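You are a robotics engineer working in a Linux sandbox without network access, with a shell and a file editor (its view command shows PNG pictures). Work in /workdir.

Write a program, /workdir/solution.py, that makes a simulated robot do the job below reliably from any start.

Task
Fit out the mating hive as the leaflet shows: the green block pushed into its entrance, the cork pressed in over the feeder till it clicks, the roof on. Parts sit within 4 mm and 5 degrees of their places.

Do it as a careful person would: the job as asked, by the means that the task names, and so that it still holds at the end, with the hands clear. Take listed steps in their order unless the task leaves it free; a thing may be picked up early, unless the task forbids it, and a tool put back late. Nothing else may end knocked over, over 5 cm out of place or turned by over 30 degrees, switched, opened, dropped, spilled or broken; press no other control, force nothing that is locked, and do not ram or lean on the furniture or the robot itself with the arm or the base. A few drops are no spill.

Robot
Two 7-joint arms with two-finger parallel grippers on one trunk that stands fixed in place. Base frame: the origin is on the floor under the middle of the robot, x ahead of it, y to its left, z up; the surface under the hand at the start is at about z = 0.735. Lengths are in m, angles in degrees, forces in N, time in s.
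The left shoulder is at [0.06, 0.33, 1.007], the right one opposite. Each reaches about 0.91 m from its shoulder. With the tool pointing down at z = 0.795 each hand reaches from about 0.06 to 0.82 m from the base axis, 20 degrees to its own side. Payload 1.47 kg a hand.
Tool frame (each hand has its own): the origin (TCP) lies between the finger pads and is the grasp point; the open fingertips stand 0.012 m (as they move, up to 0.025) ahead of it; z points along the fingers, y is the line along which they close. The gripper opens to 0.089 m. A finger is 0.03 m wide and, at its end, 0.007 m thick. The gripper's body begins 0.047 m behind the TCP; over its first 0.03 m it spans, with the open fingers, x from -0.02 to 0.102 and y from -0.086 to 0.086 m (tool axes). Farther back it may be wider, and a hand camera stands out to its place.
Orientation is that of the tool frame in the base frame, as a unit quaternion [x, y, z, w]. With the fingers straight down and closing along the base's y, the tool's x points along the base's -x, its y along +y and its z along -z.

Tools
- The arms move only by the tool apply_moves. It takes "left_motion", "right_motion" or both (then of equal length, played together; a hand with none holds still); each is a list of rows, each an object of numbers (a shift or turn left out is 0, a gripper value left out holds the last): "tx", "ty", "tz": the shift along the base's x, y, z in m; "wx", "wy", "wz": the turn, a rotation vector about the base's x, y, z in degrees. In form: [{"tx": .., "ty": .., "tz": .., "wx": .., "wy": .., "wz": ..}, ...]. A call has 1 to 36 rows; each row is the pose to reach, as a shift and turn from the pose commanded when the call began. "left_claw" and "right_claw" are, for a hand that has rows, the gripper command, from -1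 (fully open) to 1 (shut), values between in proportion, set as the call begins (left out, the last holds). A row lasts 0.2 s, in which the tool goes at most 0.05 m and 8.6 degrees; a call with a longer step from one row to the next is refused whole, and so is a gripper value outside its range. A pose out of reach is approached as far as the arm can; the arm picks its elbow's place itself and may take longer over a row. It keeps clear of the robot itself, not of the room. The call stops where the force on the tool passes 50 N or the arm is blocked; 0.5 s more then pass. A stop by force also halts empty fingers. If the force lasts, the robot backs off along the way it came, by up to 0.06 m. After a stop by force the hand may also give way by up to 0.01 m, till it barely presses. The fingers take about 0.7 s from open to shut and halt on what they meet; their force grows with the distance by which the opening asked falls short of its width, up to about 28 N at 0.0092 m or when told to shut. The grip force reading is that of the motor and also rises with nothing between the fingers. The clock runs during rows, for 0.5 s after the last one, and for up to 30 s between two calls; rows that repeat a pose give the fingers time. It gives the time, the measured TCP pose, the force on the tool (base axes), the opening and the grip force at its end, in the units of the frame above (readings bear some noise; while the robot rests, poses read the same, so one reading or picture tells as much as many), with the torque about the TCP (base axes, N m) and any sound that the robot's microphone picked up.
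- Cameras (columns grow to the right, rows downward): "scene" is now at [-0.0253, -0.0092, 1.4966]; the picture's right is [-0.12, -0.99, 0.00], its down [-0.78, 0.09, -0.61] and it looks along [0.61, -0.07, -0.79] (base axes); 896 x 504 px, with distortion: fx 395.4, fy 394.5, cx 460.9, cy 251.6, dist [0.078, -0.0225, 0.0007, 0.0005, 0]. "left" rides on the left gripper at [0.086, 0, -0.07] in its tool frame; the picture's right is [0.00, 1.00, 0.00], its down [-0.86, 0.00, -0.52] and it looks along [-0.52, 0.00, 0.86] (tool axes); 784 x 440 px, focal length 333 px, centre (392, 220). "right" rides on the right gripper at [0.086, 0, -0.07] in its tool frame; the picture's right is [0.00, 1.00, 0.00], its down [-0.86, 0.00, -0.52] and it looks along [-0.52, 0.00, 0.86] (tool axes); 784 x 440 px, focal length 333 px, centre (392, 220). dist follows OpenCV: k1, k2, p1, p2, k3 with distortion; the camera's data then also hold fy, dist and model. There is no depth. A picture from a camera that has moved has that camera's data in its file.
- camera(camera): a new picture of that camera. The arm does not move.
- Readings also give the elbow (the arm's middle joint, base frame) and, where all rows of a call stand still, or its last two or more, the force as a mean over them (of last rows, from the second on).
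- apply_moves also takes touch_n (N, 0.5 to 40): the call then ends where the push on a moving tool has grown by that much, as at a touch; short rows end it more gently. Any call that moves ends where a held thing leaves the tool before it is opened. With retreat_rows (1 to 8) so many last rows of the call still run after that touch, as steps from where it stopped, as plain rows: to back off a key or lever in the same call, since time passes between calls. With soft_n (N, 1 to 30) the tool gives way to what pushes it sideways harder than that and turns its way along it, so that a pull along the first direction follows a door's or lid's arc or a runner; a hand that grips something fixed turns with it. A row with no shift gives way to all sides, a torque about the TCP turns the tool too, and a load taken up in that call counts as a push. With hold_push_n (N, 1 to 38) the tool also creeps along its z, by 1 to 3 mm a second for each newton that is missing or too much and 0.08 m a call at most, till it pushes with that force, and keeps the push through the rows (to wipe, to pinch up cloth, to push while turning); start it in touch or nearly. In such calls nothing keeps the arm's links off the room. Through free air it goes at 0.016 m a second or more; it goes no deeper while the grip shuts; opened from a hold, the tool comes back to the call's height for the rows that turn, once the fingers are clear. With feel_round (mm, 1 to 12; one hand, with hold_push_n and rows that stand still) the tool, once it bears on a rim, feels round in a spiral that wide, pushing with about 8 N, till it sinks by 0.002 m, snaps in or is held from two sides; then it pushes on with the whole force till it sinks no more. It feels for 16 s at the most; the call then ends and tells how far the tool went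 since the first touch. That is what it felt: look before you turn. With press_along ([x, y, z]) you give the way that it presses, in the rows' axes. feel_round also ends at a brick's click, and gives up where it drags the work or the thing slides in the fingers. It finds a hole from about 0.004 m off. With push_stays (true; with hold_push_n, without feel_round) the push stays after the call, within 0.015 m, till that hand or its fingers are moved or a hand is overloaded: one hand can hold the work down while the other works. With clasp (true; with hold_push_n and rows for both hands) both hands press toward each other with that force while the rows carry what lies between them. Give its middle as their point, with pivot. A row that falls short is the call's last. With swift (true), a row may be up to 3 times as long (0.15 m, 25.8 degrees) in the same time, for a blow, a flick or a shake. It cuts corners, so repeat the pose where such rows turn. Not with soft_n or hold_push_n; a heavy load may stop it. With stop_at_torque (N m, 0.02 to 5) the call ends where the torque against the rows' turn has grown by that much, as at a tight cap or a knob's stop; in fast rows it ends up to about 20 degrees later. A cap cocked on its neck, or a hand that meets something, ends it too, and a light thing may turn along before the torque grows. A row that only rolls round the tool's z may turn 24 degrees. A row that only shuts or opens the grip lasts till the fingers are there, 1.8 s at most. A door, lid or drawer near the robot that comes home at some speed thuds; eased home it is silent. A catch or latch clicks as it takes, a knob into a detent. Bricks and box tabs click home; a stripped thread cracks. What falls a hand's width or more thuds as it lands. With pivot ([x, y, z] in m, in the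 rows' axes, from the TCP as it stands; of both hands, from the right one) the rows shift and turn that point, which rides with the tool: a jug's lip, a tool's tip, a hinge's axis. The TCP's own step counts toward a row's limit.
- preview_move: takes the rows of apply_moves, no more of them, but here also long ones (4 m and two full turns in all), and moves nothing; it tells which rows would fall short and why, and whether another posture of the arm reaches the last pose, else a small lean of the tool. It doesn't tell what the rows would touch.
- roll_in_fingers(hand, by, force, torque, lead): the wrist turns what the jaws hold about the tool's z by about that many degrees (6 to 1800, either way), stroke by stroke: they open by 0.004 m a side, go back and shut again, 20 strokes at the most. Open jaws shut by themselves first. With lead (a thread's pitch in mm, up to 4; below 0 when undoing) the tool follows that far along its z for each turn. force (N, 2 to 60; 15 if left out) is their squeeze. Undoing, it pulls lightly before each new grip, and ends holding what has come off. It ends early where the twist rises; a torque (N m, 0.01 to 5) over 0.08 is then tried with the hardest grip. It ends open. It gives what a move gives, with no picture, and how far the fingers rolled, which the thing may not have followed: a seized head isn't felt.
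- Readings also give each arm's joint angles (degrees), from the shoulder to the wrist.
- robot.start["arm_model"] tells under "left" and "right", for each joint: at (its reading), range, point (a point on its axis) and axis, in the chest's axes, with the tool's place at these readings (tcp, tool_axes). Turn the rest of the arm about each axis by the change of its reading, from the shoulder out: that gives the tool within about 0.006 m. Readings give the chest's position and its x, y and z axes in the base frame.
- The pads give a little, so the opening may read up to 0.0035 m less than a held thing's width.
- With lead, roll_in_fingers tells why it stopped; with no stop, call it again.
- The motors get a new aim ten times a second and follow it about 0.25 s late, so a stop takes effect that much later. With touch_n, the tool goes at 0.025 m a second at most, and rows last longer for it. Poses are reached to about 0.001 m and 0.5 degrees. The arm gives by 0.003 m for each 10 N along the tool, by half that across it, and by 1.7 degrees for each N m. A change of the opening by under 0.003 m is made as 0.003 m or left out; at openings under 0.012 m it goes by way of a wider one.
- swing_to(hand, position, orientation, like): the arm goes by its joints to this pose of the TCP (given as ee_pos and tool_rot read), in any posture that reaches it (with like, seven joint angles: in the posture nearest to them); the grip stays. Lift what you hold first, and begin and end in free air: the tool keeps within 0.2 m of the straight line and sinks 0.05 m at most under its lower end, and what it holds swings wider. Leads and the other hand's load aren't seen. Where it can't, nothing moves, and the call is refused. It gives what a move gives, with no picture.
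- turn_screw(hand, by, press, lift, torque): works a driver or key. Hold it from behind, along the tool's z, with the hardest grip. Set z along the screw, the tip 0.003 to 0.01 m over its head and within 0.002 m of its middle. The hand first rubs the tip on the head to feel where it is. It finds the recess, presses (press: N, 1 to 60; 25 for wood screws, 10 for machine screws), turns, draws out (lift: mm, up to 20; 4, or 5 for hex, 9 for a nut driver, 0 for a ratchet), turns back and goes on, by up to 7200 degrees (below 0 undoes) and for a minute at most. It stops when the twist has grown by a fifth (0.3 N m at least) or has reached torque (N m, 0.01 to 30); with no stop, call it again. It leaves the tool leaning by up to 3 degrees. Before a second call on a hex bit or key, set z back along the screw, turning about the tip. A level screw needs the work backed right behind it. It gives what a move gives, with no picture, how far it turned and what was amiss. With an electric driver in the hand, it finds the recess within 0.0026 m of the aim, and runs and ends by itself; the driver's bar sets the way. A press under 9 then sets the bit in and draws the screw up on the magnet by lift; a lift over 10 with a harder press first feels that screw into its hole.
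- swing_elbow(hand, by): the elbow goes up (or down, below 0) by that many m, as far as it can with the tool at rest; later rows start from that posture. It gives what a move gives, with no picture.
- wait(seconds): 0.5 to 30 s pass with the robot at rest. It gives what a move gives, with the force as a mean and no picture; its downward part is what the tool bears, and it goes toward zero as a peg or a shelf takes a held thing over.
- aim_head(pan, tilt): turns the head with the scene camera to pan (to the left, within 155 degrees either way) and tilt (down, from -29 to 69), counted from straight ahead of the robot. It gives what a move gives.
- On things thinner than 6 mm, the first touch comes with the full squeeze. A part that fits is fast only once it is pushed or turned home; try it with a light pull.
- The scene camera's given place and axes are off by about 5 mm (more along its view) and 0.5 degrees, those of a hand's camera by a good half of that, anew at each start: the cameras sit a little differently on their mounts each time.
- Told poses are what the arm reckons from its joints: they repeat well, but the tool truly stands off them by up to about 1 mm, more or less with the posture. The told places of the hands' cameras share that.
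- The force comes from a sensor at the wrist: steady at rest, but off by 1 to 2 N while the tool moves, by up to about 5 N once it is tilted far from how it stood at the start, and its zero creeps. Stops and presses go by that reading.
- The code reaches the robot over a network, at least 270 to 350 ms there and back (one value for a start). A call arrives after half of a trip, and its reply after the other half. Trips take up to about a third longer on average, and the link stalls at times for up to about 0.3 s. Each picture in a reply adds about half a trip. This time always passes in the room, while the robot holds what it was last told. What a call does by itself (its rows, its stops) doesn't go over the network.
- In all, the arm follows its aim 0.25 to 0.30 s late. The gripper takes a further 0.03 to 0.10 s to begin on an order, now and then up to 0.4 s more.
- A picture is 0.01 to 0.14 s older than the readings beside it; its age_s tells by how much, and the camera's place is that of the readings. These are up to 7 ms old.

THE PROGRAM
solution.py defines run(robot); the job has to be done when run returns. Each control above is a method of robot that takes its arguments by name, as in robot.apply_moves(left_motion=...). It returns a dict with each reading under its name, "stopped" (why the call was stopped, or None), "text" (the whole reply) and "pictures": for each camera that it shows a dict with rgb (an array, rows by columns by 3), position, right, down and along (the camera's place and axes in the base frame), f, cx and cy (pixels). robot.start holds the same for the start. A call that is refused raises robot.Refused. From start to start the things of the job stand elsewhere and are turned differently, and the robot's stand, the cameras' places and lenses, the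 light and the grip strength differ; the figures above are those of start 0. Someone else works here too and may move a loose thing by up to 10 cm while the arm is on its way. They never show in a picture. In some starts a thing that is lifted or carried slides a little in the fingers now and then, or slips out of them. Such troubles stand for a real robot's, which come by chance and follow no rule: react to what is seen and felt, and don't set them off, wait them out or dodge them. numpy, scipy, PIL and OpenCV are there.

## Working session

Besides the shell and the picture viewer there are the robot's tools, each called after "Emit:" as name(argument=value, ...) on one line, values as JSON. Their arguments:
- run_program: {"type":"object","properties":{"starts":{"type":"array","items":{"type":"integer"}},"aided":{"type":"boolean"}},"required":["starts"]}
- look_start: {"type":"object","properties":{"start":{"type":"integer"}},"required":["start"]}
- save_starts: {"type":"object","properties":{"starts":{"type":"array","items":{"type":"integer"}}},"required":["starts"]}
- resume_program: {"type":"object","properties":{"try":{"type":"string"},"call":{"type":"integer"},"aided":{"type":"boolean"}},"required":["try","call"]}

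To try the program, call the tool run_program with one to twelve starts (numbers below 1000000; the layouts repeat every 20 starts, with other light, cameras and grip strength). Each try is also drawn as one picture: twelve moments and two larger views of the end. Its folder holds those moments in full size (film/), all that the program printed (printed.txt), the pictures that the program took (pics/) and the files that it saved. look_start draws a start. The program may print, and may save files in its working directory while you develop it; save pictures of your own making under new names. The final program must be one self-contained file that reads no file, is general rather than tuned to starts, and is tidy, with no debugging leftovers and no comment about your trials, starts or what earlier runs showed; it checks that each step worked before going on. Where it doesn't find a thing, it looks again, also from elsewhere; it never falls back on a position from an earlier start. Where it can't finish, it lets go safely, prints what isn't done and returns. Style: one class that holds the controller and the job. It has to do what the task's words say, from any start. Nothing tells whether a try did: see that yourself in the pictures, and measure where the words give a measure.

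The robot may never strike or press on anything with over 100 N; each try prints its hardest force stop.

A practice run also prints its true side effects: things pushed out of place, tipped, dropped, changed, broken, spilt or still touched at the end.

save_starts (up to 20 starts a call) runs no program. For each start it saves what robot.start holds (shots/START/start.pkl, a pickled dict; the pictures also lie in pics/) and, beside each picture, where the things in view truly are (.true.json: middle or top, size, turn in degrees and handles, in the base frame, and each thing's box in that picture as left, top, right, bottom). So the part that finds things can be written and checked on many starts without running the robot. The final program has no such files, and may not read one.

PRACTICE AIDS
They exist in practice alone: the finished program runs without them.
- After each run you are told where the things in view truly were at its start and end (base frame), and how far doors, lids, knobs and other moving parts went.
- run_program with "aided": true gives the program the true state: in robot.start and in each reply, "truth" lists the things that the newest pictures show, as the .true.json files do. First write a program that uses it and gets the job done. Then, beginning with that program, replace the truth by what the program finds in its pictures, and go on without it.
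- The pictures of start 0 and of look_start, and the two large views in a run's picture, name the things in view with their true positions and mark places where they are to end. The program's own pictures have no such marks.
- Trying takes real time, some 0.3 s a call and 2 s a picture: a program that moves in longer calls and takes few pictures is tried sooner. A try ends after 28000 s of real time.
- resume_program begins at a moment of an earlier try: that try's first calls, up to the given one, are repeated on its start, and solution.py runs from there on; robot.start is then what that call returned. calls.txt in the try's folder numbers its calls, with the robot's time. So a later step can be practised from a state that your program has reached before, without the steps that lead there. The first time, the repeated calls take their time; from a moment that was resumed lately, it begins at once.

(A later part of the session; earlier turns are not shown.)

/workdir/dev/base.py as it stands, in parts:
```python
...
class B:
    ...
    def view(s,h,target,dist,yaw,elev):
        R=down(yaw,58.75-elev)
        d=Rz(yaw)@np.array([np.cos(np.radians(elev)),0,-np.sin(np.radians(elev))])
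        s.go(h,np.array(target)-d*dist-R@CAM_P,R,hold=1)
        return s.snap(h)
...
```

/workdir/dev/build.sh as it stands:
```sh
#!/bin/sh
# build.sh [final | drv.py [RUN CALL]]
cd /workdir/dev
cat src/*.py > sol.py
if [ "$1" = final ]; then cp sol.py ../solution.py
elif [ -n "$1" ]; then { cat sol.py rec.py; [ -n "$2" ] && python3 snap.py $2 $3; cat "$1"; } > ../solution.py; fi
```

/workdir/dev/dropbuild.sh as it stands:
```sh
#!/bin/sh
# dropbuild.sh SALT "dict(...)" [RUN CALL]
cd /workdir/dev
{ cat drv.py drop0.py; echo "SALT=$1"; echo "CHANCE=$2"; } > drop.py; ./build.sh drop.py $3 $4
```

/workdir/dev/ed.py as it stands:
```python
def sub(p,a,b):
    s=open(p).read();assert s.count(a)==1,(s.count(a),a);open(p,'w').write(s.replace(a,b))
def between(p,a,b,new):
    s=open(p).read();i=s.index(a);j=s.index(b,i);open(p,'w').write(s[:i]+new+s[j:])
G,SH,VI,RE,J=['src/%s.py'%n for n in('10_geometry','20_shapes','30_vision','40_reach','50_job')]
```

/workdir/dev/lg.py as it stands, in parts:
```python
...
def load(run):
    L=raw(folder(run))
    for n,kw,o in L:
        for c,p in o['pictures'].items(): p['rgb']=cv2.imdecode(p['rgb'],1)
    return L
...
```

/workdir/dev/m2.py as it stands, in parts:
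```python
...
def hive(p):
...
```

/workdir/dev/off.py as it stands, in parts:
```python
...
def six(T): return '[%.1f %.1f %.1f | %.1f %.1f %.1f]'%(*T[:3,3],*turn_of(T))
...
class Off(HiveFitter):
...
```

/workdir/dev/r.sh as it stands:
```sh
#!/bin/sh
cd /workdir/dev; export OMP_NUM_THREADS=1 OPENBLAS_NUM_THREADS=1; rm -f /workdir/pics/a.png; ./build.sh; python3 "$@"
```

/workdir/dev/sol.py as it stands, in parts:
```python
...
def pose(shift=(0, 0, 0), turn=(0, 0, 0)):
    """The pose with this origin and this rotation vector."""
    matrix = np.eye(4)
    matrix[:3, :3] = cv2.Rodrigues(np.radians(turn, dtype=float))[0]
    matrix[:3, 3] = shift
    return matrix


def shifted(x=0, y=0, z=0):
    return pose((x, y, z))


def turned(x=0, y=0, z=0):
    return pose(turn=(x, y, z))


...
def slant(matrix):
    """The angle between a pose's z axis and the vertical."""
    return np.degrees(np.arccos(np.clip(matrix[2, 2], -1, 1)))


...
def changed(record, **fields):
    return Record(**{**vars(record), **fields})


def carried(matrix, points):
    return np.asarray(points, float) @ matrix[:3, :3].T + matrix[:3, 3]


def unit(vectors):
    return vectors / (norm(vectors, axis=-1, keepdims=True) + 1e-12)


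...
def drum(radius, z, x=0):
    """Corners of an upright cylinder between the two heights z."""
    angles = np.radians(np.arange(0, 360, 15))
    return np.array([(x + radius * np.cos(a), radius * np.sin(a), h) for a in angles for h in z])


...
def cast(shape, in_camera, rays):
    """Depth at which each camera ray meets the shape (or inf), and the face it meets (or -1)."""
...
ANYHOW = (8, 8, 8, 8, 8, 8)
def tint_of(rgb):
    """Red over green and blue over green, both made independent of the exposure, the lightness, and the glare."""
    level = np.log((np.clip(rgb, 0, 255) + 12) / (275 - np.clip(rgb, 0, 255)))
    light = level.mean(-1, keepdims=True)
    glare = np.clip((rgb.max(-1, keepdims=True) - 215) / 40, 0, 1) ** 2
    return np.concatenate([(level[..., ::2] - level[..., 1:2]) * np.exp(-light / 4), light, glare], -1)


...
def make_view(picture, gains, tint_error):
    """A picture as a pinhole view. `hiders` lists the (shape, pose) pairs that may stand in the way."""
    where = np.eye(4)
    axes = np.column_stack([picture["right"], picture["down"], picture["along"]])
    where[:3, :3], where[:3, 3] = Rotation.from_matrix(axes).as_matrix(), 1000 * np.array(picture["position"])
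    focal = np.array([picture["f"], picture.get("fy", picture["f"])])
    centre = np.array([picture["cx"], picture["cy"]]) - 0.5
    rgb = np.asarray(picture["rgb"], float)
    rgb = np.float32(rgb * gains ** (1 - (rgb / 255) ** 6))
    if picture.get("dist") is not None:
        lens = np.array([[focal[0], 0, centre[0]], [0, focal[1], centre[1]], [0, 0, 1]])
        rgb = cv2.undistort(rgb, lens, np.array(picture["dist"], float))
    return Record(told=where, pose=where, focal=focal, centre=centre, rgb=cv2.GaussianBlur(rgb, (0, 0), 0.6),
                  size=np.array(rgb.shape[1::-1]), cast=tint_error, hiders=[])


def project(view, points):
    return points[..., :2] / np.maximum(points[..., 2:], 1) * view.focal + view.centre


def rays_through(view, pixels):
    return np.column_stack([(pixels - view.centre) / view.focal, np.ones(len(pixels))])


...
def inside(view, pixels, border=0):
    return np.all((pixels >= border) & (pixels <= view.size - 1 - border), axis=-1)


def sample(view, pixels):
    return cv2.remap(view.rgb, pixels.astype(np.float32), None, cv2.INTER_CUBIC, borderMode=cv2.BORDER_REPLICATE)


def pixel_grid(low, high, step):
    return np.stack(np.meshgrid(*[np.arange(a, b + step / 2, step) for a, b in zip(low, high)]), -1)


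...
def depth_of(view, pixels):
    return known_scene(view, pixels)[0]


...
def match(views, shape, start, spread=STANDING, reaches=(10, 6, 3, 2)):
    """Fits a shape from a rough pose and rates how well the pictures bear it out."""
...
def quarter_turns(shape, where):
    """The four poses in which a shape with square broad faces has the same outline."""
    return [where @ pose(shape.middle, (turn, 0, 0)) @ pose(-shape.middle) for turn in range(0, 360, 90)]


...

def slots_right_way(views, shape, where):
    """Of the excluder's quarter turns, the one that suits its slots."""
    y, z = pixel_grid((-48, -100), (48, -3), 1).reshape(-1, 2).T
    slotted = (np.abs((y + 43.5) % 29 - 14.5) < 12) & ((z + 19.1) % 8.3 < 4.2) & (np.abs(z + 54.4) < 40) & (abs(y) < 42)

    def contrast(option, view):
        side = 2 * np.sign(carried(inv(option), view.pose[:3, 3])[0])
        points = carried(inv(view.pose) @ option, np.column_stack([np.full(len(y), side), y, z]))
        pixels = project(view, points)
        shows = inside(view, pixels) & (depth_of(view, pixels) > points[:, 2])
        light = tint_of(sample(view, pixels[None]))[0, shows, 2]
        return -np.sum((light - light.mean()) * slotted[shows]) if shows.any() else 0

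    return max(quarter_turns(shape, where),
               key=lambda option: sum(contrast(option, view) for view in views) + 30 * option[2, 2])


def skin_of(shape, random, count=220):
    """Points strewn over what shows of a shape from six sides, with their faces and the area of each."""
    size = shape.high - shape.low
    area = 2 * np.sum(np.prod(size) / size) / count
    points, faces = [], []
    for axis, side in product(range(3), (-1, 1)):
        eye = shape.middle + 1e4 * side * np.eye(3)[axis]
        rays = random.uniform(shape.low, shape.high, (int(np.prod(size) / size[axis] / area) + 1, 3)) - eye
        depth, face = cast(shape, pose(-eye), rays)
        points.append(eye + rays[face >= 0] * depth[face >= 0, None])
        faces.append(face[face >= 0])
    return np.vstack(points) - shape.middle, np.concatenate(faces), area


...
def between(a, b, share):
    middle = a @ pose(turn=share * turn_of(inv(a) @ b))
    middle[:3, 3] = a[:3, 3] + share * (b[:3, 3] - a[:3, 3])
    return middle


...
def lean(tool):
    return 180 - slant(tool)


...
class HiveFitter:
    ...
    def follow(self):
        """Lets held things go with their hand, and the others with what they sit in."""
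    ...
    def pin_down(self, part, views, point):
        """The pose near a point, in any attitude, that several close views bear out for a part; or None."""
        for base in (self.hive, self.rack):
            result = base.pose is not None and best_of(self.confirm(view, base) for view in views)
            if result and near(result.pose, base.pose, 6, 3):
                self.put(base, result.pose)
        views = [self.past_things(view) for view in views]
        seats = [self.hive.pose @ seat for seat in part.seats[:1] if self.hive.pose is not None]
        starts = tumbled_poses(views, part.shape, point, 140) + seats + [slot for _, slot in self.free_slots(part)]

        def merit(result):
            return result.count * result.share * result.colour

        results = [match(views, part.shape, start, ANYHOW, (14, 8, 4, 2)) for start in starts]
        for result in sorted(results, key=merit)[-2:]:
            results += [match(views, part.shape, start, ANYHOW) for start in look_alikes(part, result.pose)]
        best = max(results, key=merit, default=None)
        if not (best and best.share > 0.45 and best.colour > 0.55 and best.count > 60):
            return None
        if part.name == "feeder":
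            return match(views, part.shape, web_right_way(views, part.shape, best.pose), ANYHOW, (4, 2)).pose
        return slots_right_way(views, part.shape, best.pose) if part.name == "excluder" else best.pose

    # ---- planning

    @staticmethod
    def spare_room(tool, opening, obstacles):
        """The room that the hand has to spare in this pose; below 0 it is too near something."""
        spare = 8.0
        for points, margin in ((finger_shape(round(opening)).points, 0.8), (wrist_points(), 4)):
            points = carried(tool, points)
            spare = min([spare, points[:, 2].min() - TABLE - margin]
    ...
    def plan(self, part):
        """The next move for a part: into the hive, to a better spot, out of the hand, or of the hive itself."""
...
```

View /workdir/pics/x.png

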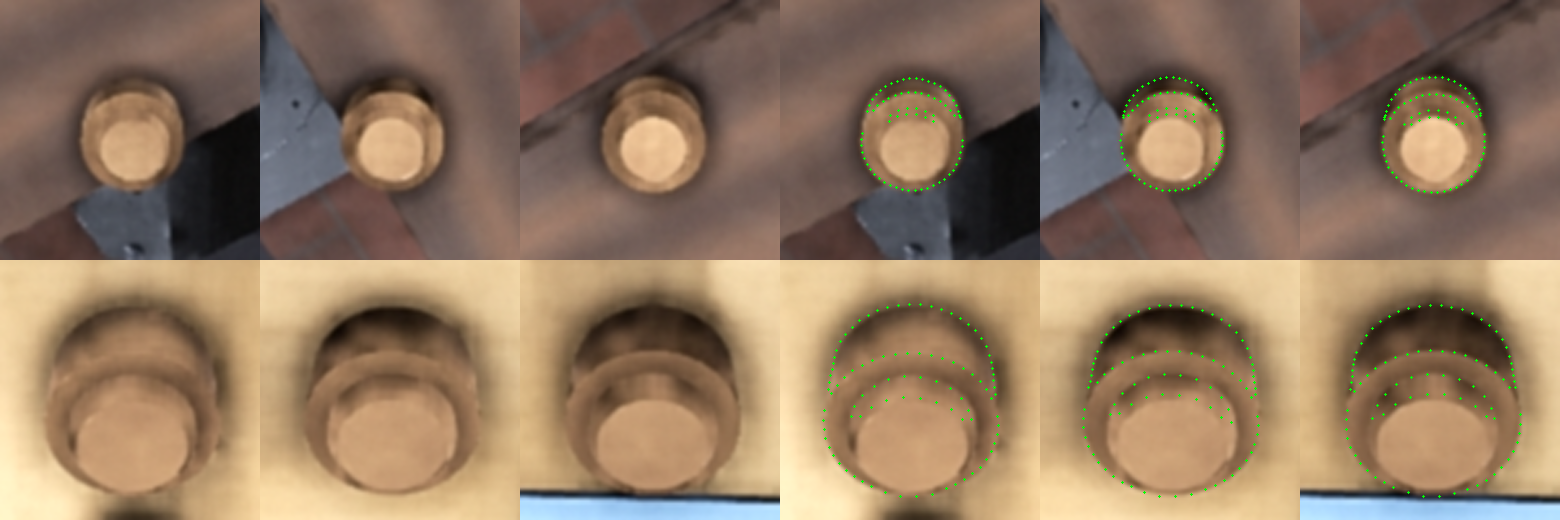

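```bash
cd /workdir/dev; cat > x.py <<'E'
from off import *
import sys
def contrast(v,Q):
    out=[]
    for r,z in(((2,4,6),0),((11.5,12.5),6)):
        pts=np.vstack([drum(k,[z]) for k in r])
        loc=carried(inv(v.pose)@Q,pts);px=project(v,loc)
        dep=cast(CS,inv(v.pose)@Q,rays_through(v,px))[0]
        ok=(dep>loc[:,2]-1)&inside(v,px)&(depth_of(v,px)>loc[:,2])
        out.append(tint_of(sample(v,px[None]))[0,ok,2].mean() if ok.sum()>4 else np.nan)
    return out[0]-out[1]
def plugup(P): return P@shifted(z=28.5)@turned(x=180) if P[2,2]>0 else P
for d in sys.argv[1:]:
  J=Off(d);c=J.things['cork'];CS=c.shape;b=J.things['board']
  P0=c.pose;res=[]
  for t in J.parts:
    if t is not c: t.pose=None;t.base=None
  if '048_start7' in d:
    for ns,pt in [((70,72,74,78),(244,-8,731)),((94,110,126,155,157,159,162,177,236,238,240),(520,-254,855))]:
      o=[]
      for n in ns:
        v=J.v(n);v=changed(v,hiders=v.hiders)
        r=match([v],c.shape,pose(pt));o.append('%.2f'%contrast(v,plugup(r.pose)))
      print('INV',o)
    continue
  seat=J.hive.pose@c.seats[0]
  for P,nm in((P0,'t'),(seat,'s')):
    for n in J.names:
      if 'scene' in n: continue
      p=json.load(open(f'{d}/pics/{n}.json'))
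      way=P[:3,3]-1000*np.array(p['position'])
      if norm(way)>300 or unit(way)@np.array(p['along'])<0.85: continue
      v=J.v(n);r=match([v],c.shape,P)
      if r.share>0.7 and r.colour>0.7 and r.count>40: res.append(nm+'%.2f'%contrast(v,plugup(r.pose)))
  print(d[-12:],' '.join(res))
E
(./r.sh x.py ../runs/048_start7 ../runs/046_start13[2347] ../runs/040_start12[1-5] > o1.txt 2>&1 &) ; ./r.sh x.py ../runs/046_start14[0234] ../runs/046_start15* ../runs/040_start12[6-9] 2>&1; sleep 20; cat o1.txt; grep -n -B1 -A4 "^def drum" sol.py
```

```text
046_start140 t0.00
046_start142 t-0.01
046_start143 t0.01 s0.12
046_start144 t0.01
046_start155 t0.04
046_start159 t0.06 t-0.00
040_start126 t0.11 t0.02
040_start127 t0.02 s0.06
040_start128 t0.04
040_start129 t0.04
INV ['0.68', '0.79', '0.99', '0.71']
INV ['0.74', '0.81', '0.79', '0.78', '0.67', '0.70', '0.84', '0.77', '0.70', '0.57', '0.66']
046_start132 t0.01
046_start133 t0.10
046_start134 t-0.04
046_start137 t-0.03
040_start121 t-0.01 t-0.02
040_start122 t0.06 s0.07
040_start123 t-0.04
040_start124 t0.04
040_start125 t0.10
75-
76:def drum(radius, z, x=0):
77-    """Corners of an upright cylinder between the two heights z."""
78-    angles = np.radians(np.arange(0, 360, 15))
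79-    return np.array([(x + radius * np.cos(a), radius * np.sin(a), h) for a in angles for h in z])
80-
```

```bash
cd /workdir/dev; python3 - <<'E'
from ed import *
between(VI,'def slots_right_way(','def skin_of','''def lightness_on(view, where, points):
    """The lightness at those of a thing's points that show, and which these are."""
    points = carried(inv(view.pose) @ where, points)
    pixels = project(view, points)
    shows = inside(view, pixels) & (depth_of(view, pixels) > points[:, 2] - 1)
    return tint_of(sample(view, pixels[None]))[0, shows, 2], shows


def slots_right_way(views, shape, where):
    """Of the excluder's quarter turns, the one that suits its slots."""
    y, z = pixel_grid((-48, -100), (48, -3), 1).reshape(-1, 2).T
    slotted = (np.abs((y + 43.5) % 29 - 14.5) < 12) & ((z + 19.1) % 8.3 < 4.2) & (np.abs(z + 54.4) < 40) & (abs(y) < 42)

    def contrast(option, view):
        side = 2 * np.sign(carried(inv(option), view.pose[:3, 3])[0])
        light, shows = lightness_on(view, option, np.column_stack([np.full(len(y), side), y, z]))
        return -np.sum((light - light.mean()) * slotted[shows]) if shows.any() else 0

    return max(quarter_turns(shape, where),
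               key=lambda option: sum(contrast(option, view) for view in views) + 30 * option[2, 2])


def plug_right_way(views, shape, where):
    """A standing cork with the right end up: turned upward, its plug shows as a light disc in a darker ring."""
    on_head, upright = sorted((where, where @ pose((0, 0, 28.5), (180, 0, 0))), key=lambda option: option[2, 2])
    views = [changed(view, hiders=view.hiders + [(shape, on_head)]) for view in views]
    disc, ring = (np.concatenate([lightness_on(view, on_head, points)[0] for view in views])
                  for points in (drum(5, [0]), drum(12, [6])))
    if slant(upright) > 25 or not (len(disc) and len(ring)):
        return where
    return on_head if disc.mean() - ring.mean() > 0.3 else upright


''')
between(J,'''        if part.name == "feeder":
            return match(views, part.shape, web_right_way''','    # ---- planning','''        right_way = {"feeder": web_right_way, "excluder": slots_right_way, "cork": plug_right_way}.get(part.name)
        where = right_way(views, part.shape, best.pose) if right_way else best.pose
        return match(views, part.shape, where, ANYHOW, (4, 2)).pose if part.name == "feeder" else where

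''')
E
./dropbuild.sh 21 "dict(cork=1);ONLY=('board','cork')"; grep -n -A4 "^def slant" sol.py | head -8; cat > x.py <<'E'
from off import *
J=Off('/workdir/runs/048_start7')
c=J.things['cork']
b=J.things['board'];b.base=J.hive;b.place=b.seats[0];J.follow();c.pose=None
for ns,pt in [((70,72,74),(247,-10,785)),((155,157,159),(519,-254,785))]:
    P=J.pin_down(c,[J.v(n) for n in ns],np.array(pt,float));print(six(P),P[2,2])
    c.pose=P;c.fallen=True
    p=J.plan(c);print(p.hand.side,lean(P@p.grip.tool),None if p.spot is None else (six(p.spot),slant(p.spot)));c.pose=None
E
./r.sh x.py
```

```text
45:def slant(matrix):
46-    """The angle between a pose's z axis and the vertical."""
47-    return np.degrees(np.arccos(np.clip(matrix[2, 2], -1, 1)))
48-
49-
--
810:def slanted_grips(point, across, width, opening, tilts=range(-180, 180, 15), backs=(0, 6, 12)):
811-    """Grips for a part that has fallen over, with the fingers stopping some way short of the point."""
[244.5 -8.1 759.2 | 179.0 -4.0 -2.9] -0.9993611051276624Traceback (most recent call last):
  File "/workdir/dev/x.py", line 8, in <module>
    p=J.plan(c);print(p.hand.side,lean(P@p.grip.tool),None if p.spot is None else (six(p.spot),slant(p.spot)));c.pose=None
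  File "/workdir/dev/sol.py", line 1562, in plan
    raise Setback(f"there is no room to fit the {part.name}")
RuntimeError: there is no room to fit the cork
```

Emit:
run_program(starts=[7,0,3,5,8,10,12,14], aided=true)

```text
start 7: the program ran to its end; ended at 571 s after 147 calls; force stops 0; side effects: none; picture: runs/049_start7/film.png
truly, at the start (base frame, m): hive box middle [0.5, -0.178, 0.798], turned -92.0 degrees; wax frame middle [0.53, 0.194, 0.801], turned -90.0 degrees; wax frame middle [0.53, 0.152, 0.801], turned -90.0 degrees; wax frame middle [0.53, 0.11, 0.801], turned -90.0 degrees; wax frame middle [0.53, 0.068, 0.801], turned -90.0 degrees; queen excluder middle [0.53, 0.022, 0.796], turned -90.0 degrees; feeder tub middle [0.37, 0.177, 0.786], turned 26.0 degrees; entrance block middle [0.362, 0.314, 0.746], turned -129.0 degrees; crown board middle [0.32, -0.209, 0.747], turned -88.0 degrees; hive roof middle [0.465, -0.512, 0.776], turned 140.0 degrees; cork middle [0.296, -0.029, 0.747], turned -144.0 degrees
truly, at the end (base frame, m): hive box middle [0.5, -0.177, 0.798], turned -92.0 degrees; wax frame middle [0.53, 0.194, 0.801], turned -90.0 degrees; wax frame middle [0.53, 0.152, 0.801], turned -90.0 degrees; wax frame middle [0.53, 0.11, 0.801], turned -90.0 degrees; wax frame middle [0.53, 0.068, 0.801], turned -90.0 degrees; queen excluder middle [0.53, 0.022, 0.796], turned -90.0 degrees; feeder tub middle [0.37, 0.177, 0.786], turned 26.0 degrees; entrance block middle [0.362, 0.314, 0.746], turned -129.0 degrees; crown board middle [0.52, -0.178, 0.865], turned -92.0 degrees; hive roof middle [0.465, -0.512, 0.776], turned 140.0 degrees; cork middle [0.277, 0.02, 0.747], turned -168.0 degrees
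Trying again: the cork slipped out of the fingers.
Trying again: there is no room to fit the cork.
Trying again: there is no room to fit the cork.
Trying again: there is no room to fit the cork.
Trying again: there is no room to fit the cork.
Trying again: there is no room to fit the cork.
Trying again: there is no room to fit the cork.
Trying again: there is no room to fit the cork.
Trying again: there is no room to fit the cork.

start 0: the program ran to its end; ended at 238 s after 82 calls; force stops 0; side effects: none; picture: runs/049_start0/film.png
truly, at the start (base frame, m): hive box middle [0.609, -0.225, 0.798], turned -85.0 degrees; wax frame middle [0.63, 0.144, 0.801], turned -90.0 degrees; wax frame middle [0.63, 0.102, 0.801], turned -90.0 degrees; wax frame middle [0.63, 0.06, 0.801], turned -90.0 degrees; wax frame middle [0.63, 0.018, 0.801], turned -90.0 degrees; queen excluder middle [0.63, -0.028, 0.796], turned -90.0 degrees; feeder tub middle [0.418, 0.251, 0.786], turned -99.0 degrees; entrance block middle [0.578, 0.287, 0.746], turned 90.0 degrees; crown board middle [0.42, -0.288, 0.747], turned -85.0 degrees; hive roof middle [0.623, -0.528, 0.776], turned 73.0 degrees; cork middle [0.374, -0.068, 0.747], turned 85.0 degrees
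truly, at the end (base frame, m): hive box middle [0.609, -0.225, 0.798], turned -85.0 degrees; wax frame middle [0.63, 0.144, 0.801], turned -90.0 degrees; wax frame middle [0.63, 0.102, 0.801], turned -90.0 degrees; wax frame middle [0.63, 0.06, 0.801], turned -90.0 degrees; wax frame middle [0.63, 0.018, 0.801], turned -90.0 degrees; queen excluder middle [0.63, -0.028, 0.796], turned -90.0 degrees; feeder tub middle [0.418, 0.251, 0.786], turned -99.0 degrees; entrance block middle [0.578, 0.287, 0.746], turned 90.0 degrees; crown board middle [0.629, -0.224, 0.865], turned -85.0 degrees; hive roof middle [0.623, -0.528, 0.776], turned 73.0 degrees; cork middle [0.635, -0.3, 0.865], turned -56.0 degrees
Trying again: the cork slipped out of the fingers.

start 3: the program ran to its end; ended at 348 s after 130 calls; force stops 0; side effects: none; picture: runs/049_start3/film.png
truly, at the start (base frame, m): hive box middle [0.582, -0.171, 0.798], turned -83.0 degrees; wax frame middle [0.58, 0.194, 0.801], turned -90.0 degrees; wax frame middle [0.58, 0.152, 0.801], turned -90.0 degrees; wax frame middle [0.58, 0.11, 0.801], turned -90.0 degrees; wax frame middle [0.58, 0.068, 0.801], turned -90.0 degrees; queen excluder middle [0.58, 0.022, 0.796], turned -90.0 degrees; feeder tub middle [0.468, 0.241, 0.786], turned 167.0 degrees; entrance block middle [0.39, 0.087, 0.746], turned -145.0 degrees; crown board middle [0.393, -0.124, 0.747], turned -83.0 degrees; hive roof middle [0.508, -0.503, 0.776], turned -148.0 degrees; cork middle [0.686, 0.141, 0.747], turned 53.0 degrees
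truly, at the end (base frame, m): hive box middle [0.582, -0.171, 0.798], turned -83.0 degrees; wax frame middle [0.58, 0.194, 0.801], turned -90.0 degrees; wax frame middle [0.58, 0.152, 0.801], turned -90.0 degrees; wax frame middle [0.58, 0.11, 0.801], turned -90.0 degrees; wax frame middle [0.58, 0.068, 0.801], turned -90.0 degrees; queen excluder middle [0.58, 0.022, 0.796], turned -90.0 degrees; feeder tub middle [0.468, 0.241, 0.786], turned 167.0 degrees; entrance block middle [0.39, 0.087, 0.746], turned -145.0 degrees; crown board middle [0.602, -0.168, 0.865], turned -83.0 degrees; hive roof middle [0.508, -0.503, 0.776], turned -148.0 degrees; cork middle [0.686, 0.141, 0.747], turned 53.0 degrees
Trying again: there is no room to fit the cork.
Trying again: there is no room to fit the cork.
Trying again: there is no room to fit the cork.
Trying again: there is no room to fit the cork.
Trying again: there is no room to fit the cork.
Trying again: there is no room to fit the cork.
Trying again: there is no room to fit the cork.
Trying again: there is no room to fit the cork.
Trying again: there is no room to fit the cork.

start 5: the program ran to its end; ended at 793 s after 252 calls; force stops 0; side effects: none; picture: runs/049_start5/film.png
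truly, at the start (base frame, m): hive box middle [0.438, -0.157, 0.798], turned -92.0 degrees; wax frame middle [0.48, 0.244, 0.801], turned -90.0 degrees; wax frame middle [0.48, 0.202, 0.801], turned -90.0 degrees; wax frame middle [0.48, 0.16, 0.801], turned -90.0 degrees; wax frame middle [0.48, 0.118, 0.801], turned -90.0 degrees; queen excluder middle [0.48, 0.072, 0.796], turned -90.0 degrees; feeder tub middle [0.273, 0.12, 0.786], turned 111.0 degrees; entrance block middle [0.377, 0.031, 0.746], turned 115.0 degrees; crown board middle [0.257, -0.184, 0.747], turned -89.0 degrees; hive roof middle [0.46, -0.528, 0.776], turned -4.0 degrees; cork middle [0.573, -0.048, 0.747], turned 161.0 degrees; hive leaflet middle [0.73, -0.12, 0.868], turned -89.0 degrees
truly, at the end (base frame, m): 
Trying again: the fingers missed the board.
Trying again: the cork slipped out of the fingers.
Trying again: the cork doesn't click.
Trying again: there is no room to fit the cork.
Trying again: there is no room to fit the cork.
Trying again: there is no room to fit the cork.
Trying again: there is no room to fit the cork.
Trying again: there is no room to fit the cork.
Trying again: there is no room to fit the cork.
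Trying again: there is no room to fit the cork.

start 8: the program ran to its end; ended at 518 s after 164 calls; force stops 0; side effects: none; picture: runs/049_start8/film.png
truly, at the start (base frame, m): hive box middle [0.519, -0.103, 0.798], turned -82.0 degrees; wax frame middle [0.53, 0.244, 0.801], turned -90.0 degrees; wax frame middle [0.53, 0.202, 0.801], turned -90.0 degrees; wax frame middle [0.53, 0.16, 0.801], turned -90.0 degrees; wax frame middle [0.53, 0.118, 0.801], turned -90.0 degrees; queen excluder middle [0.53, 0.072, 0.796], turned -90.0 degrees; feeder tub middle [0.668, 0.305, 0.786], turned 122.0 degrees; entrance block middle [0.379, 0.146, 0.746], turned 43.0 degrees; crown board middle [0.326, -0.168, 0.747], turned -98.0 degrees; hive roof middle [0.481, -0.454, 0.776], turned -143.0 degrees; cork middle [0.336, 0.04, 0.747], turned -8.0 degrees
truly, at the end (base frame, m): hive box middle [0.519, -0.104, 0.798], turned -82.0 degrees; wax frame middle [0.53, 0.244, 0.801], turned -90.0 degrees; wax frame middle [0.53, 0.202, 0.801], turned -90.0 degrees; wax frame middle [0.53, 0.16, 0.801], turned -90.0 degrees; wax frame middle [0.53, 0.118, 0.801], turned -90.0 degrees; queen excluder middle [0.53, 0.072, 0.796], turned -90.0 degrees; feeder tub middle [0.668, 0.305, 0.786], turned 122.0 degrees; entrance block middle [0.379, 0.146, 0.746], turned 43.0 degrees; crown board middle [0.54, -0.101, 0.865], turned -82.0 degrees; hive roof middle [0.481, -0.454, 0.776], turned -143.0 degrees; cork middle [0.55, -0.177, 0.865], turned -37.0 degrees
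Trying again: the cork slipped out of the fingers.
Trying again: the fingers missed the cork.

start 10: the program ran to its end; ended at 419 s after 145 calls; force stops 0; side effects: none; picture: runs/049_start10/film.png
truly, at the start (base frame, m): hive box middle [0.489, -0.181, 0.798], turned -94.0 degrees; wax frame middle [0.48, 0.194, 0.801], turned -90.0 degrees; wax frame middle [0.48, 0.152, 0.801], turned -90.0 degrees; wax frame middle [0.48, 0.11, 0.801], turned -90.0 degrees; wax frame middle [0.48, 0.068, 0.801], turned -90.0 degrees; queen excluder middle [0.48, 0.022, 0.796], turned -90.0 degrees; feeder tub middle [0.298, 0.225, 0.786], turned -1.0 degrees; entrance block middle [0.327, 0.076, 0.746], turned 157.0 degrees; crown board middle [0.289, -0.204, 0.747], turned -102.0 degrees; hive roof middle [0.418, -0.461, 0.776], turned 6.0 degrees; cork middle [0.333, -0.052, 0.747], turned -156.0 degrees; hive leaflet middle [0.728, -0.137, 0.868], turned -94.0 degrees
truly, at the end (base frame, m): hive box middle [0.487, -0.181, 0.798], turned -94.0 degrees; wax frame middle [0.48, 0.194, 0.801], turned -90.0 degrees; wax frame middle [0.48, 0.152, 0.801], turned -90.0 degrees; wax frame middle [0.48, 0.11, 0.801], turned -90.0 degrees; wax frame middle [0.48, 0.068, 0.801], turned -90.0 degrees; queen excluder middle [0.48, 0.022, 0.796], turned -90.0 degrees; feeder tub middle [0.298, 0.225, 0.786], turned -1.0 degrees; entrance block middle [0.327, 0.076, 0.746], turned 157.0 degrees; crown board middle [0.508, -0.182, 0.865], turned -94.0 degrees; hive roof middle [0.418, -0.461, 0.776], turned 6.0 degrees; cork middle [0.503, -0.259, 0.865], turned 91.0 degrees
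Trying again: the fingers missed the board.
Trying again: the board slipped out of the fingers.
Trying again: the cork slipped out of the fingers.

start 12: the program ran to its end; ended at 294 s after 100 calls; force stops 0; side effects: none; picture: runs/049_start12/film.png
truly, at the start (base frame, m): hive box middle [0.475, -0.211, 0.798], turned -82.0 degrees; wax frame middle [0.48, 0.144, 0.801], turned -90.0 degrees; wax frame middle [0.48, 0.102, 0.801], turned -90.0 degrees; wax frame middle [0.48, 0.06, 0.801], turned -90.0 degrees; wax frame middle [0.48, 0.018, 0.801], turned -90.0 degrees; queen excluder middle [0.48, -0.028, 0.796], turned -90.0 degrees; feeder tub middle [0.268, 0.162, 0.786], turned -93.0 degrees; entrance block middle [0.265, -0.01, 0.746], turned 175.0 degrees; crown board middle [0.273, -0.265, 0.747], turned -95.0 degrees; hive roof middle [0.436, -0.66, 0.776], turned 1.0 degrees; cork middle [0.341, 0.044, 0.747], turned 6.0 degrees; hive leaflet middle [0.716, -0.216, 0.868], turned -87.0 degrees
truly, at the end (base frame, m): hive box middle [0.475, -0.211, 0.798], turned -82.0 degrees; wax frame middle [0.48, 0.144, 0.801], turned -90.0 degrees; wax frame middle [0.48, 0.102, 0.801], turned -90.0 degrees; wax frame middle [0.48, 0.06, 0.801], turned -90.0 degrees; wax frame middle [0.48, 0.018, 0.801], turned -90.0 degrees; queen excluder middle [0.48, -0.028, 0.796], turned -90.0 degrees; feeder tub middle [0.268, 0.162, 0.786], turned -93.0 degrees; entrance block middle [0.265, -0.01, 0.746], turned 175.0 degrees; crown board middle [0.495, -0.208, 0.865], turned -82.0 degrees; hive roof middle [0.436, -0.66, 0.776], turned 1.0 degrees; cork middle [0.506, -0.285, 0.865], turned 32.0 degrees
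Trying again: the cork slipped out of the fingers.

start 14: the program ran to its end; ended at 349 s after 123 calls; force stops 0; side effects: none; picture: runs/049_start14/film.png
truly, at the start (base frame, m): hive box middle [0.514, -0.186, 0.798], turned 80.0 degrees; wax frame middle [0.53, 0.244, 0.801], turned -90.0 degrees; wax frame middle [0.53, 0.202, 0.801], turned -90.0 degrees; wax frame middle [0.53, 0.16, 0.801], turned -90.0 degrees; wax frame middle [0.53, 0.118, 0.801], turned -90.0 degrees; queen excluder middle [0.53, 0.072, 0.796], turned -90.0 degrees; feeder tub middle [0.36, 0.267, 0.786], turned -119.0 degrees; entrance block middle [0.407, 0.129, 0.746], turned -56.0 degrees; crown board middle [0.325, -0.178, 0.747], turned -92.0 degrees; hive roof middle [0.597, -0.549, 0.776], turned -169.0 degrees; cork middle [0.588, 0.003, 0.747], turned 171.0 degrees; hive leaflet middle [0.757, -0.101, 0.868], turned -93.0 degrees
truly, at the end (base frame, m): hive box middle [0.514, -0.186, 0.798], turned 80.0 degrees; wax frame middle [0.53, 0.244, 0.801], turned -90.0 degrees; wax frame middle [0.53, 0.202, 0.801], turned -90.0 degrees; wax frame middle [0.53, 0.16, 0.801], turned -90.0 degrees; wax frame middle [0.53, 0.118, 0.801], turned -90.0 degrees; queen excluder middle [0.53, 0.072, 0.796], turned -90.0 degrees; feeder tub middle [0.36, 0.267, 0.786], turned -119.0 degrees; entrance block middle [0.407, 0.129, 0.746], turned -56.0 degrees; crown board middle [0.494, -0.181, 0.865], turned 80.0 degrees; hive roof middle [0.597, -0.549, 0.776], turned -169.0 degrees; cork middle [0.508, -0.105, 0.865], turned 125.0 degrees
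Trying again: the fingers missed the board.
Trying again: the cork slipped out of the fingers.
```

```bash
cd /workdir/dev; for s in 7 5 8; do echo == $s; sed -n '/DROPPED/,$p' ../runs/049_start$s/dev.txt | grep -v "survey\|held\|obs hive" | cut -c1-170 | head -22; done; sed -n '1,/^def block_grips/p' src/40_reach.py; grep -n "^SIDES" -A2 src/*.py; sed -n '/^def approach/,$p' src/40_reach.py | head -30
```

```text
== 7
   DROPPED cork row 0 of 9
!! SETBACK 40 the cork slipped out of the fingers
   58 t170 PIN cork [283.5   8.9 785. ] [277.2 19.2 759.1 | -179.2 6.4 -1.3] slant 179 err 0.3 -0.7 0.1 yaw 3.9 tilt 180 cpu 10
!! SETBACK 58 there is no room to fit the cork
!! SETBACK 69 there is no room to fit the cork
!! SETBACK 80 there is no room to fit the cork
!! SETBACK 91 there is no room to fit the cork
!! SETBACK 102 there is no room to fit the cork
!! SETBACK 113 there is no room to fit the cork
!! SETBACK 124 there is no room to fit the cork
!! SETBACK 135 there is no room to fit the cork
!! SETBACK 146 there is no room to fit the cork
!! SETBACK GIVE UP cork there is no room to fit the cork
147 t570 ONLY DONE ['board']
147 t570 GAVE UP
== 5
   DROPPED cork row 4 of 12
!! SETBACK 61 the cork slipped out of the fingers
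   78 t229 PIN cork [615.9 -42.7 785. ] [628.0 -35.7 737.9 | 2.8 -30.0 -4.0] slant 30 err 2.0 -0.1 -3.8 yaw 0.8 tilt 146 cpu 10
78 t229 PLAN cork : cork right lean 15 cost 6.0 to [300.0 -60.0 735.0 | 0.0 0.0 45.0] cpu 6
   80 t251 obs cork  moved 0.5 2.1 sh 0.85 col 0.75 n 57 err 2.5 -0.1 -3.7 yaw 2.9 tilt 146
   85 t268 took w29.2 [1.4 0.  0.1]
   91 t286 let go at [-94.0 -161.6 -3.7 | 0.2 0.4 136.7] [-0.1 -0.3 -0.4]
94 t291 PLAN cork : cork right lean 0 cost 0.8  cpu 1
   96 t294 obs cork  moved 3.3 7.7 sh 0.40 col 0.79 n 34 err 1.0 1.1 -0.0 yaw 7.3 tilt 180
   99 t305 took w29.7 [ 0.1 -0.3 -0.4]
   108 t322 let go at [76.6 0.0 119.2 | -0.0 0.5 40.5] [-0.1 -0.4  0.2]
   113 t328 inspect [76.5 -0.2 118.2 | -0.0 0.1 40.2] err 0.5 -0.4 -5.2 yaw -5.3 tilt 180 | hive err 0.4 -0.9 0.6 yaw 0.5 tilt 0
   129 t352 inspect [75.9 0.4 118.0 | 0.0 0.1 40.2] err 0.3 -0.9 -5.2 yaw -5.2 tilt 180 | hive err 0.5 -1.0 0.7 yaw -0.4 tilt 0
   144 t374 inspect [76.1 0.7 117.8 | -0.0 0.2 40.2] err -0.2 0.1 -5.4 yaw -5.2 tilt 180 | hive err 0.7 -0.8 0.8 yaw -0.4 tilt 0
!! SETBACK 157 the cork doesn't click
   174 t439 PIN cork [ 455.2 -236.5  785. ] [454.7 -234.4 883.4 | 179.3 -2.5 -0.4] slant 179 err -2.4 -1.5 0.4 yaw 0.4 tilt 180 cpu 11
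!! SETBACK 174 there is no room to fit the cork
!! SETBACK 185 there is no room to fit the cork
!! SETBACK 196 there is no room to fit the cork
!! SETBACK 207 there is no room to fit the cork
!! SETBACK 218 there is no room to fit the cork
!! SETBACK 229 there is no room to fit the cork
== 8
   DROPPED cork row 3 of 12
!! SETBACK 41 the cork slipped out of the fingers
   59 t186 PIN cork [402.1  12.2 785. ] [397.1 -1.5 747.7 | 11.8 112.9 110.7] slant 89 err -0.6 0.7 -2.2 yaw 0.8 tilt 90 cpu 10
59 t186 PLAN cork : cork right lean 105 cost 9.3 to [380.0 -32.0 750.0 | 0.0 127.3 127.3] cpu 5
   63 t214 obs cork  moved 1.2 0.7 sh 0.94 col 0.91 n 77 err -0.5 -0.5 -2.2 yaw 0.1 tilt 90
   67 t228 took w29.4 [ 0.2 -0.5  0.4]
   73 t243 let go at [-89.2 -147.1 15.1 | 65.7 -75.0 -75.3] [0.4 0.  0.3]
76 t249 PLAN cork : cork left lean 45 cost 5.6 to [380.0 -20.0 735.0 | 0.0 0.0 135.0] cpu 5
   79 t262 obs cork  moved 1.1 0.5 sh 0.96 col 0.94 n 70 err -1.1 -0.5 0.0 yaw 0.5 tilt 90
!! SETBACK 85 the fingers missed the cork
   104 t333 PIN cork [406.4  29.7 785. ] [397.6 38.5 748.2 | 83.7 38.6 35.5] slant 90 err -0.5 0.4 -1.9 yaw 0.5 tilt 90 cpu 10
104 t333 PLAN cork : cork right lean 105 cost 8.5 to [380.0 32.0 750.0 | 90.0 0.0 0.0] cpu 5
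   107 t360 obs cork  moved 1.1 1.8 sh 0.77 col 0.86 n 74 err -0.1 -0.8 -1.8 yaw -1.2 tilt 90
   111 t374 took w30.1 [ 0.  -0.5 -0.7]
   117 t390 let go at [-153.3 -138.6 15.1 | 72.9 63.5 63.8] [ 0.  -0.2 -0.1]
120 t396 PLAN cork : cork left lean 45 cost 5.6 to [380.0 -60.0 735.0 | 0.0 0.0 45.0] cpu 6
   123 t410 obs cork  moved 2.6 1.1 sh 0.86 col 0.91 n 71 err -0.3 -0.2 1.1 yaw 0.1 tilt 90
   127 t425 took w28.8 [0.6 0.5 0.1]
   134 t445 let go at [-62.0 -151.2 -4.7 | -0.1 -0.2 127.4] [ 0.9 -0.6  0.8]
137 t451 PLAN cork : cork right lean 0 cost 0.8  cpu 0
   141 t467 obs cork  moved 2.2 0.9 sh 0.80 col 0.96 n 69 err -0.5 -0.4 0.1 yaw -5.9 tilt 0
   144 t478 took w28.8 [ 0.1 -0.3 -0.1]
# ---------------------------------------------------------------- the hand and its grips

OPEN = 88.8
MOST_LEAN = 52
SHOULDERS = {"left": np.array([60.0, 330, 1007]), "right": np.array([60.0, -330, 1007])}
CAMERA = shifted(86.3, 0, -70.1) @ turned(y=-31.17) @ turned(z=90)
DOWN = turned(y=180)
SIDES = [turned(x=90), turned(x=-90), turned(y=90), turned(y=-90)]
RACK_PLACES = {"excluder": shifted(109, 0, 113),
               **{f"frame {k}": shifted(x, 0, 114) for k, x in enumerate(RACK_NOTCHES, 1)}}


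def raised(where, height):
    return shifted(z=height) @ where


def spun(where, angle):
    """A pose turned about the vertical through its own origin."""
    return pose(where[:3, 3], (0, 0, angle)) @ pose(-where[:3, 3]) @ where


def between(a, b, share):
    middle = a @ pose(turn=share * turn_of(inv(a) @ b))
    middle[:3, 3] = a[:3, 3] + share * (b[:3, 3] - a[:3, 3])
    return middle


def nearest_on(path, where):
    """The pose along a path that lies nearest to the given one."""
    poses = [between(a, b, share) for a, b in zip(path, path[1:]) for share in np.linspace(0, 1, 21)]
    return min(poses, key=lambda p: norm((p - where)[:3, 3]))


def heading(tool):
    """The way along the table in which the hand camera looks."""
    return np.degrees(np.arctan2(-tool[0, 1], tool[1, 1]))


def lean(tool):
    return 180 - slant(tool)


def bearing(side, tool):
    way = tool[:3, 3] - SHOULDERS[side]
    return np.degrees(np.arctan2(way[1], way[0]))


def twist(side, tool):
    """How far the wrist is rolled from the middle of its range."""
    return (heading(tool) - bearing(side, tool)) % 360 - 180


def stretch(side, tool):
    """The distance from the shoulder to the joint that bends the wrist; 649 is the straight arm."""
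    way = carried(inv(tool), SHOULDERS[side])
    return np.hypot(way[2] + 247, norm(way[:2]) - 76)


def strain(side, tool):
    """How awkward a pose is for an arm; infinite where it is out of reach."""
    span, roll, wrist = stretch(side, tool), abs(twist(side, tool)), carried(tool, (0, 0, -247))
    cramped = wrist[0] < 85 or norm(wrist[:2] - SHOULDERS[side][:2] * (1, -1)) < 225
    if not 150 < span < 634 or roll > 168 or lean(tool) > MOST_LEAN or cramped:
        return np.inf
    return (max(span - 590, 0) / 25) ** 2 + (max(220 - span, 0) / 35) ** 2 + (roll / 150) ** 6


@cache
def finger_shape(opening):
    return make_shape(finger_solids(opening), 5.0)


@cache
def wrist_points():
    return make_shape(wrist_solids(), 9.0).points


@cache
def hand_corners():
    return np.vstack([corners for _, corners in finger_solids(OPEN) + finger_solids(0) + wrist_solids()])


def grips(point, across, width, opening, tilts=(0,), cost=0.0):
    """Grips from above that shut along the direction `across` on a point 10 behind the fingertips."""
    tcp = shifted(z=10 - fingertip(width))
    return [Record(tool=pose(point) @ turned(z=across + flip) @ DOWN @ turned(y=tilt) @ tcp,
                   width=width, opening=opening, cost=cost + (tilt / 30) ** 2, slanted=False)
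            for flip in (-90, 90) for tilt in tilts]


def slanted_grips(point, across, width, opening, tilts=range(-180, 180, 15), backs=(0, 6, 12)):
    """Grips for a part that has fallen over, with the fingers stopping some way short of the point."""
    return [changed(grip, tool=grip.tool @ shifted(z=-back), cost=3 + back / 10, slanted=True)
            for grip in grips(point, across, width, opening, tilts) for back in backs]


def approach(tool, grip):
    """The pose from which the fingers go in for a grip, and to which they come back."""
    way = -tool[:3, 2] if grip.slanted else unit((0, 0, 1) - tool[:3, 1] * tool[2, 1])
    return pose(25 * way) @ tool


def wall_grips():
    """Grips on the hive's walls, and on its rim alone for when it is full."""
    tilts, places = (0, 15, 30, -15), list(product((-65, -30, 0, 30), (-1, 1)))
    found = [grips((x, 60 * side, RIM - 22), 90, 16, 40, tilts, abs(x) / 100) for x, side in places]
    found += [grips((x, 64.5 * side, RIM + 4), 90, 7, 24, cost=3 + abs(x) / 100) for x, side in places]
    return sum(found + [grips((108 * side, 0, RIM - 22), 0, 12, 40, tilts, 1) for side in (-1, 1)], [])


def block_grips():
src/40_reach.py:8:SIDES = [turned(x=90), turned(x=-90), turned(y=90), turned(y=-90)]
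src/40_reach.py-9-RACK_PLACES = {"excluder": shifted(109, 0, 113),
src/40_reach.py-10-               **{f"frame {k}": shifted(x, 0, 114) for k, x in enumerate(RACK_NOTCHES, 1)}}
def approach(tool, grip):
    """The pose from which the fingers go in for a grip, and to which they come back."""
    way = -tool[:3, 2] if grip.slanted else unit((0, 0, 1) - tool[:3, 1] * tool[2, 1])
    return pose(25 * way) @ tool


def wall_grips():
    """Grips on the hive's walls, and on its rim alone for when it is full."""
    tilts, places = (0, 15, 30, -15), list(product((-65, -30, 0, 30), (-1, 1)))
    found = [grips((x, 60 * side, RIM - 22), 90, 16, 40, tilts, abs(x) / 100) for x, side in places]
    found += [grips((x, 64.5 * side, RIM + 4), 90, 7, 24, cost=3 + abs(x) / 100) for x, side in places]
    return sum(found + [grips((108 * side, 0, RIM - 22), 0, 12, 40, tilts, 1) for side in (-1, 1)], [])


def block_grips():
    by_ends = [grips((0, y, z), 0, 58, opening, (0, -8, -12, -16, -22, -28, 15, 30), (z - 15) / 6 + (80 - opening) / 20)
               for y in (-8, -17, -20) for z in (15, 19) for opening in (80, 68)]
    return sum(by_ends + [grips((0, 0, z), 90, 38, 50, (0, 15, 30), 1 + (z - 13) / 6) for z in (13, 18)], [])


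def frame_grips():
    return sum([grips((0, y, 2 + tilt / 12), 0, 16, 28, [tilt], abs(y) / 15)
                for y in (0, -20, 20) for tilt in (0, 15, 30, 40)], [])


def cork_grips():
    return sum([grips((0, 0, 18.5 + tilt / 5), across, 30, 44, [tilt])
                for across in range(0, 180, 20) for tilt in (0, 15, 30)], [])
```

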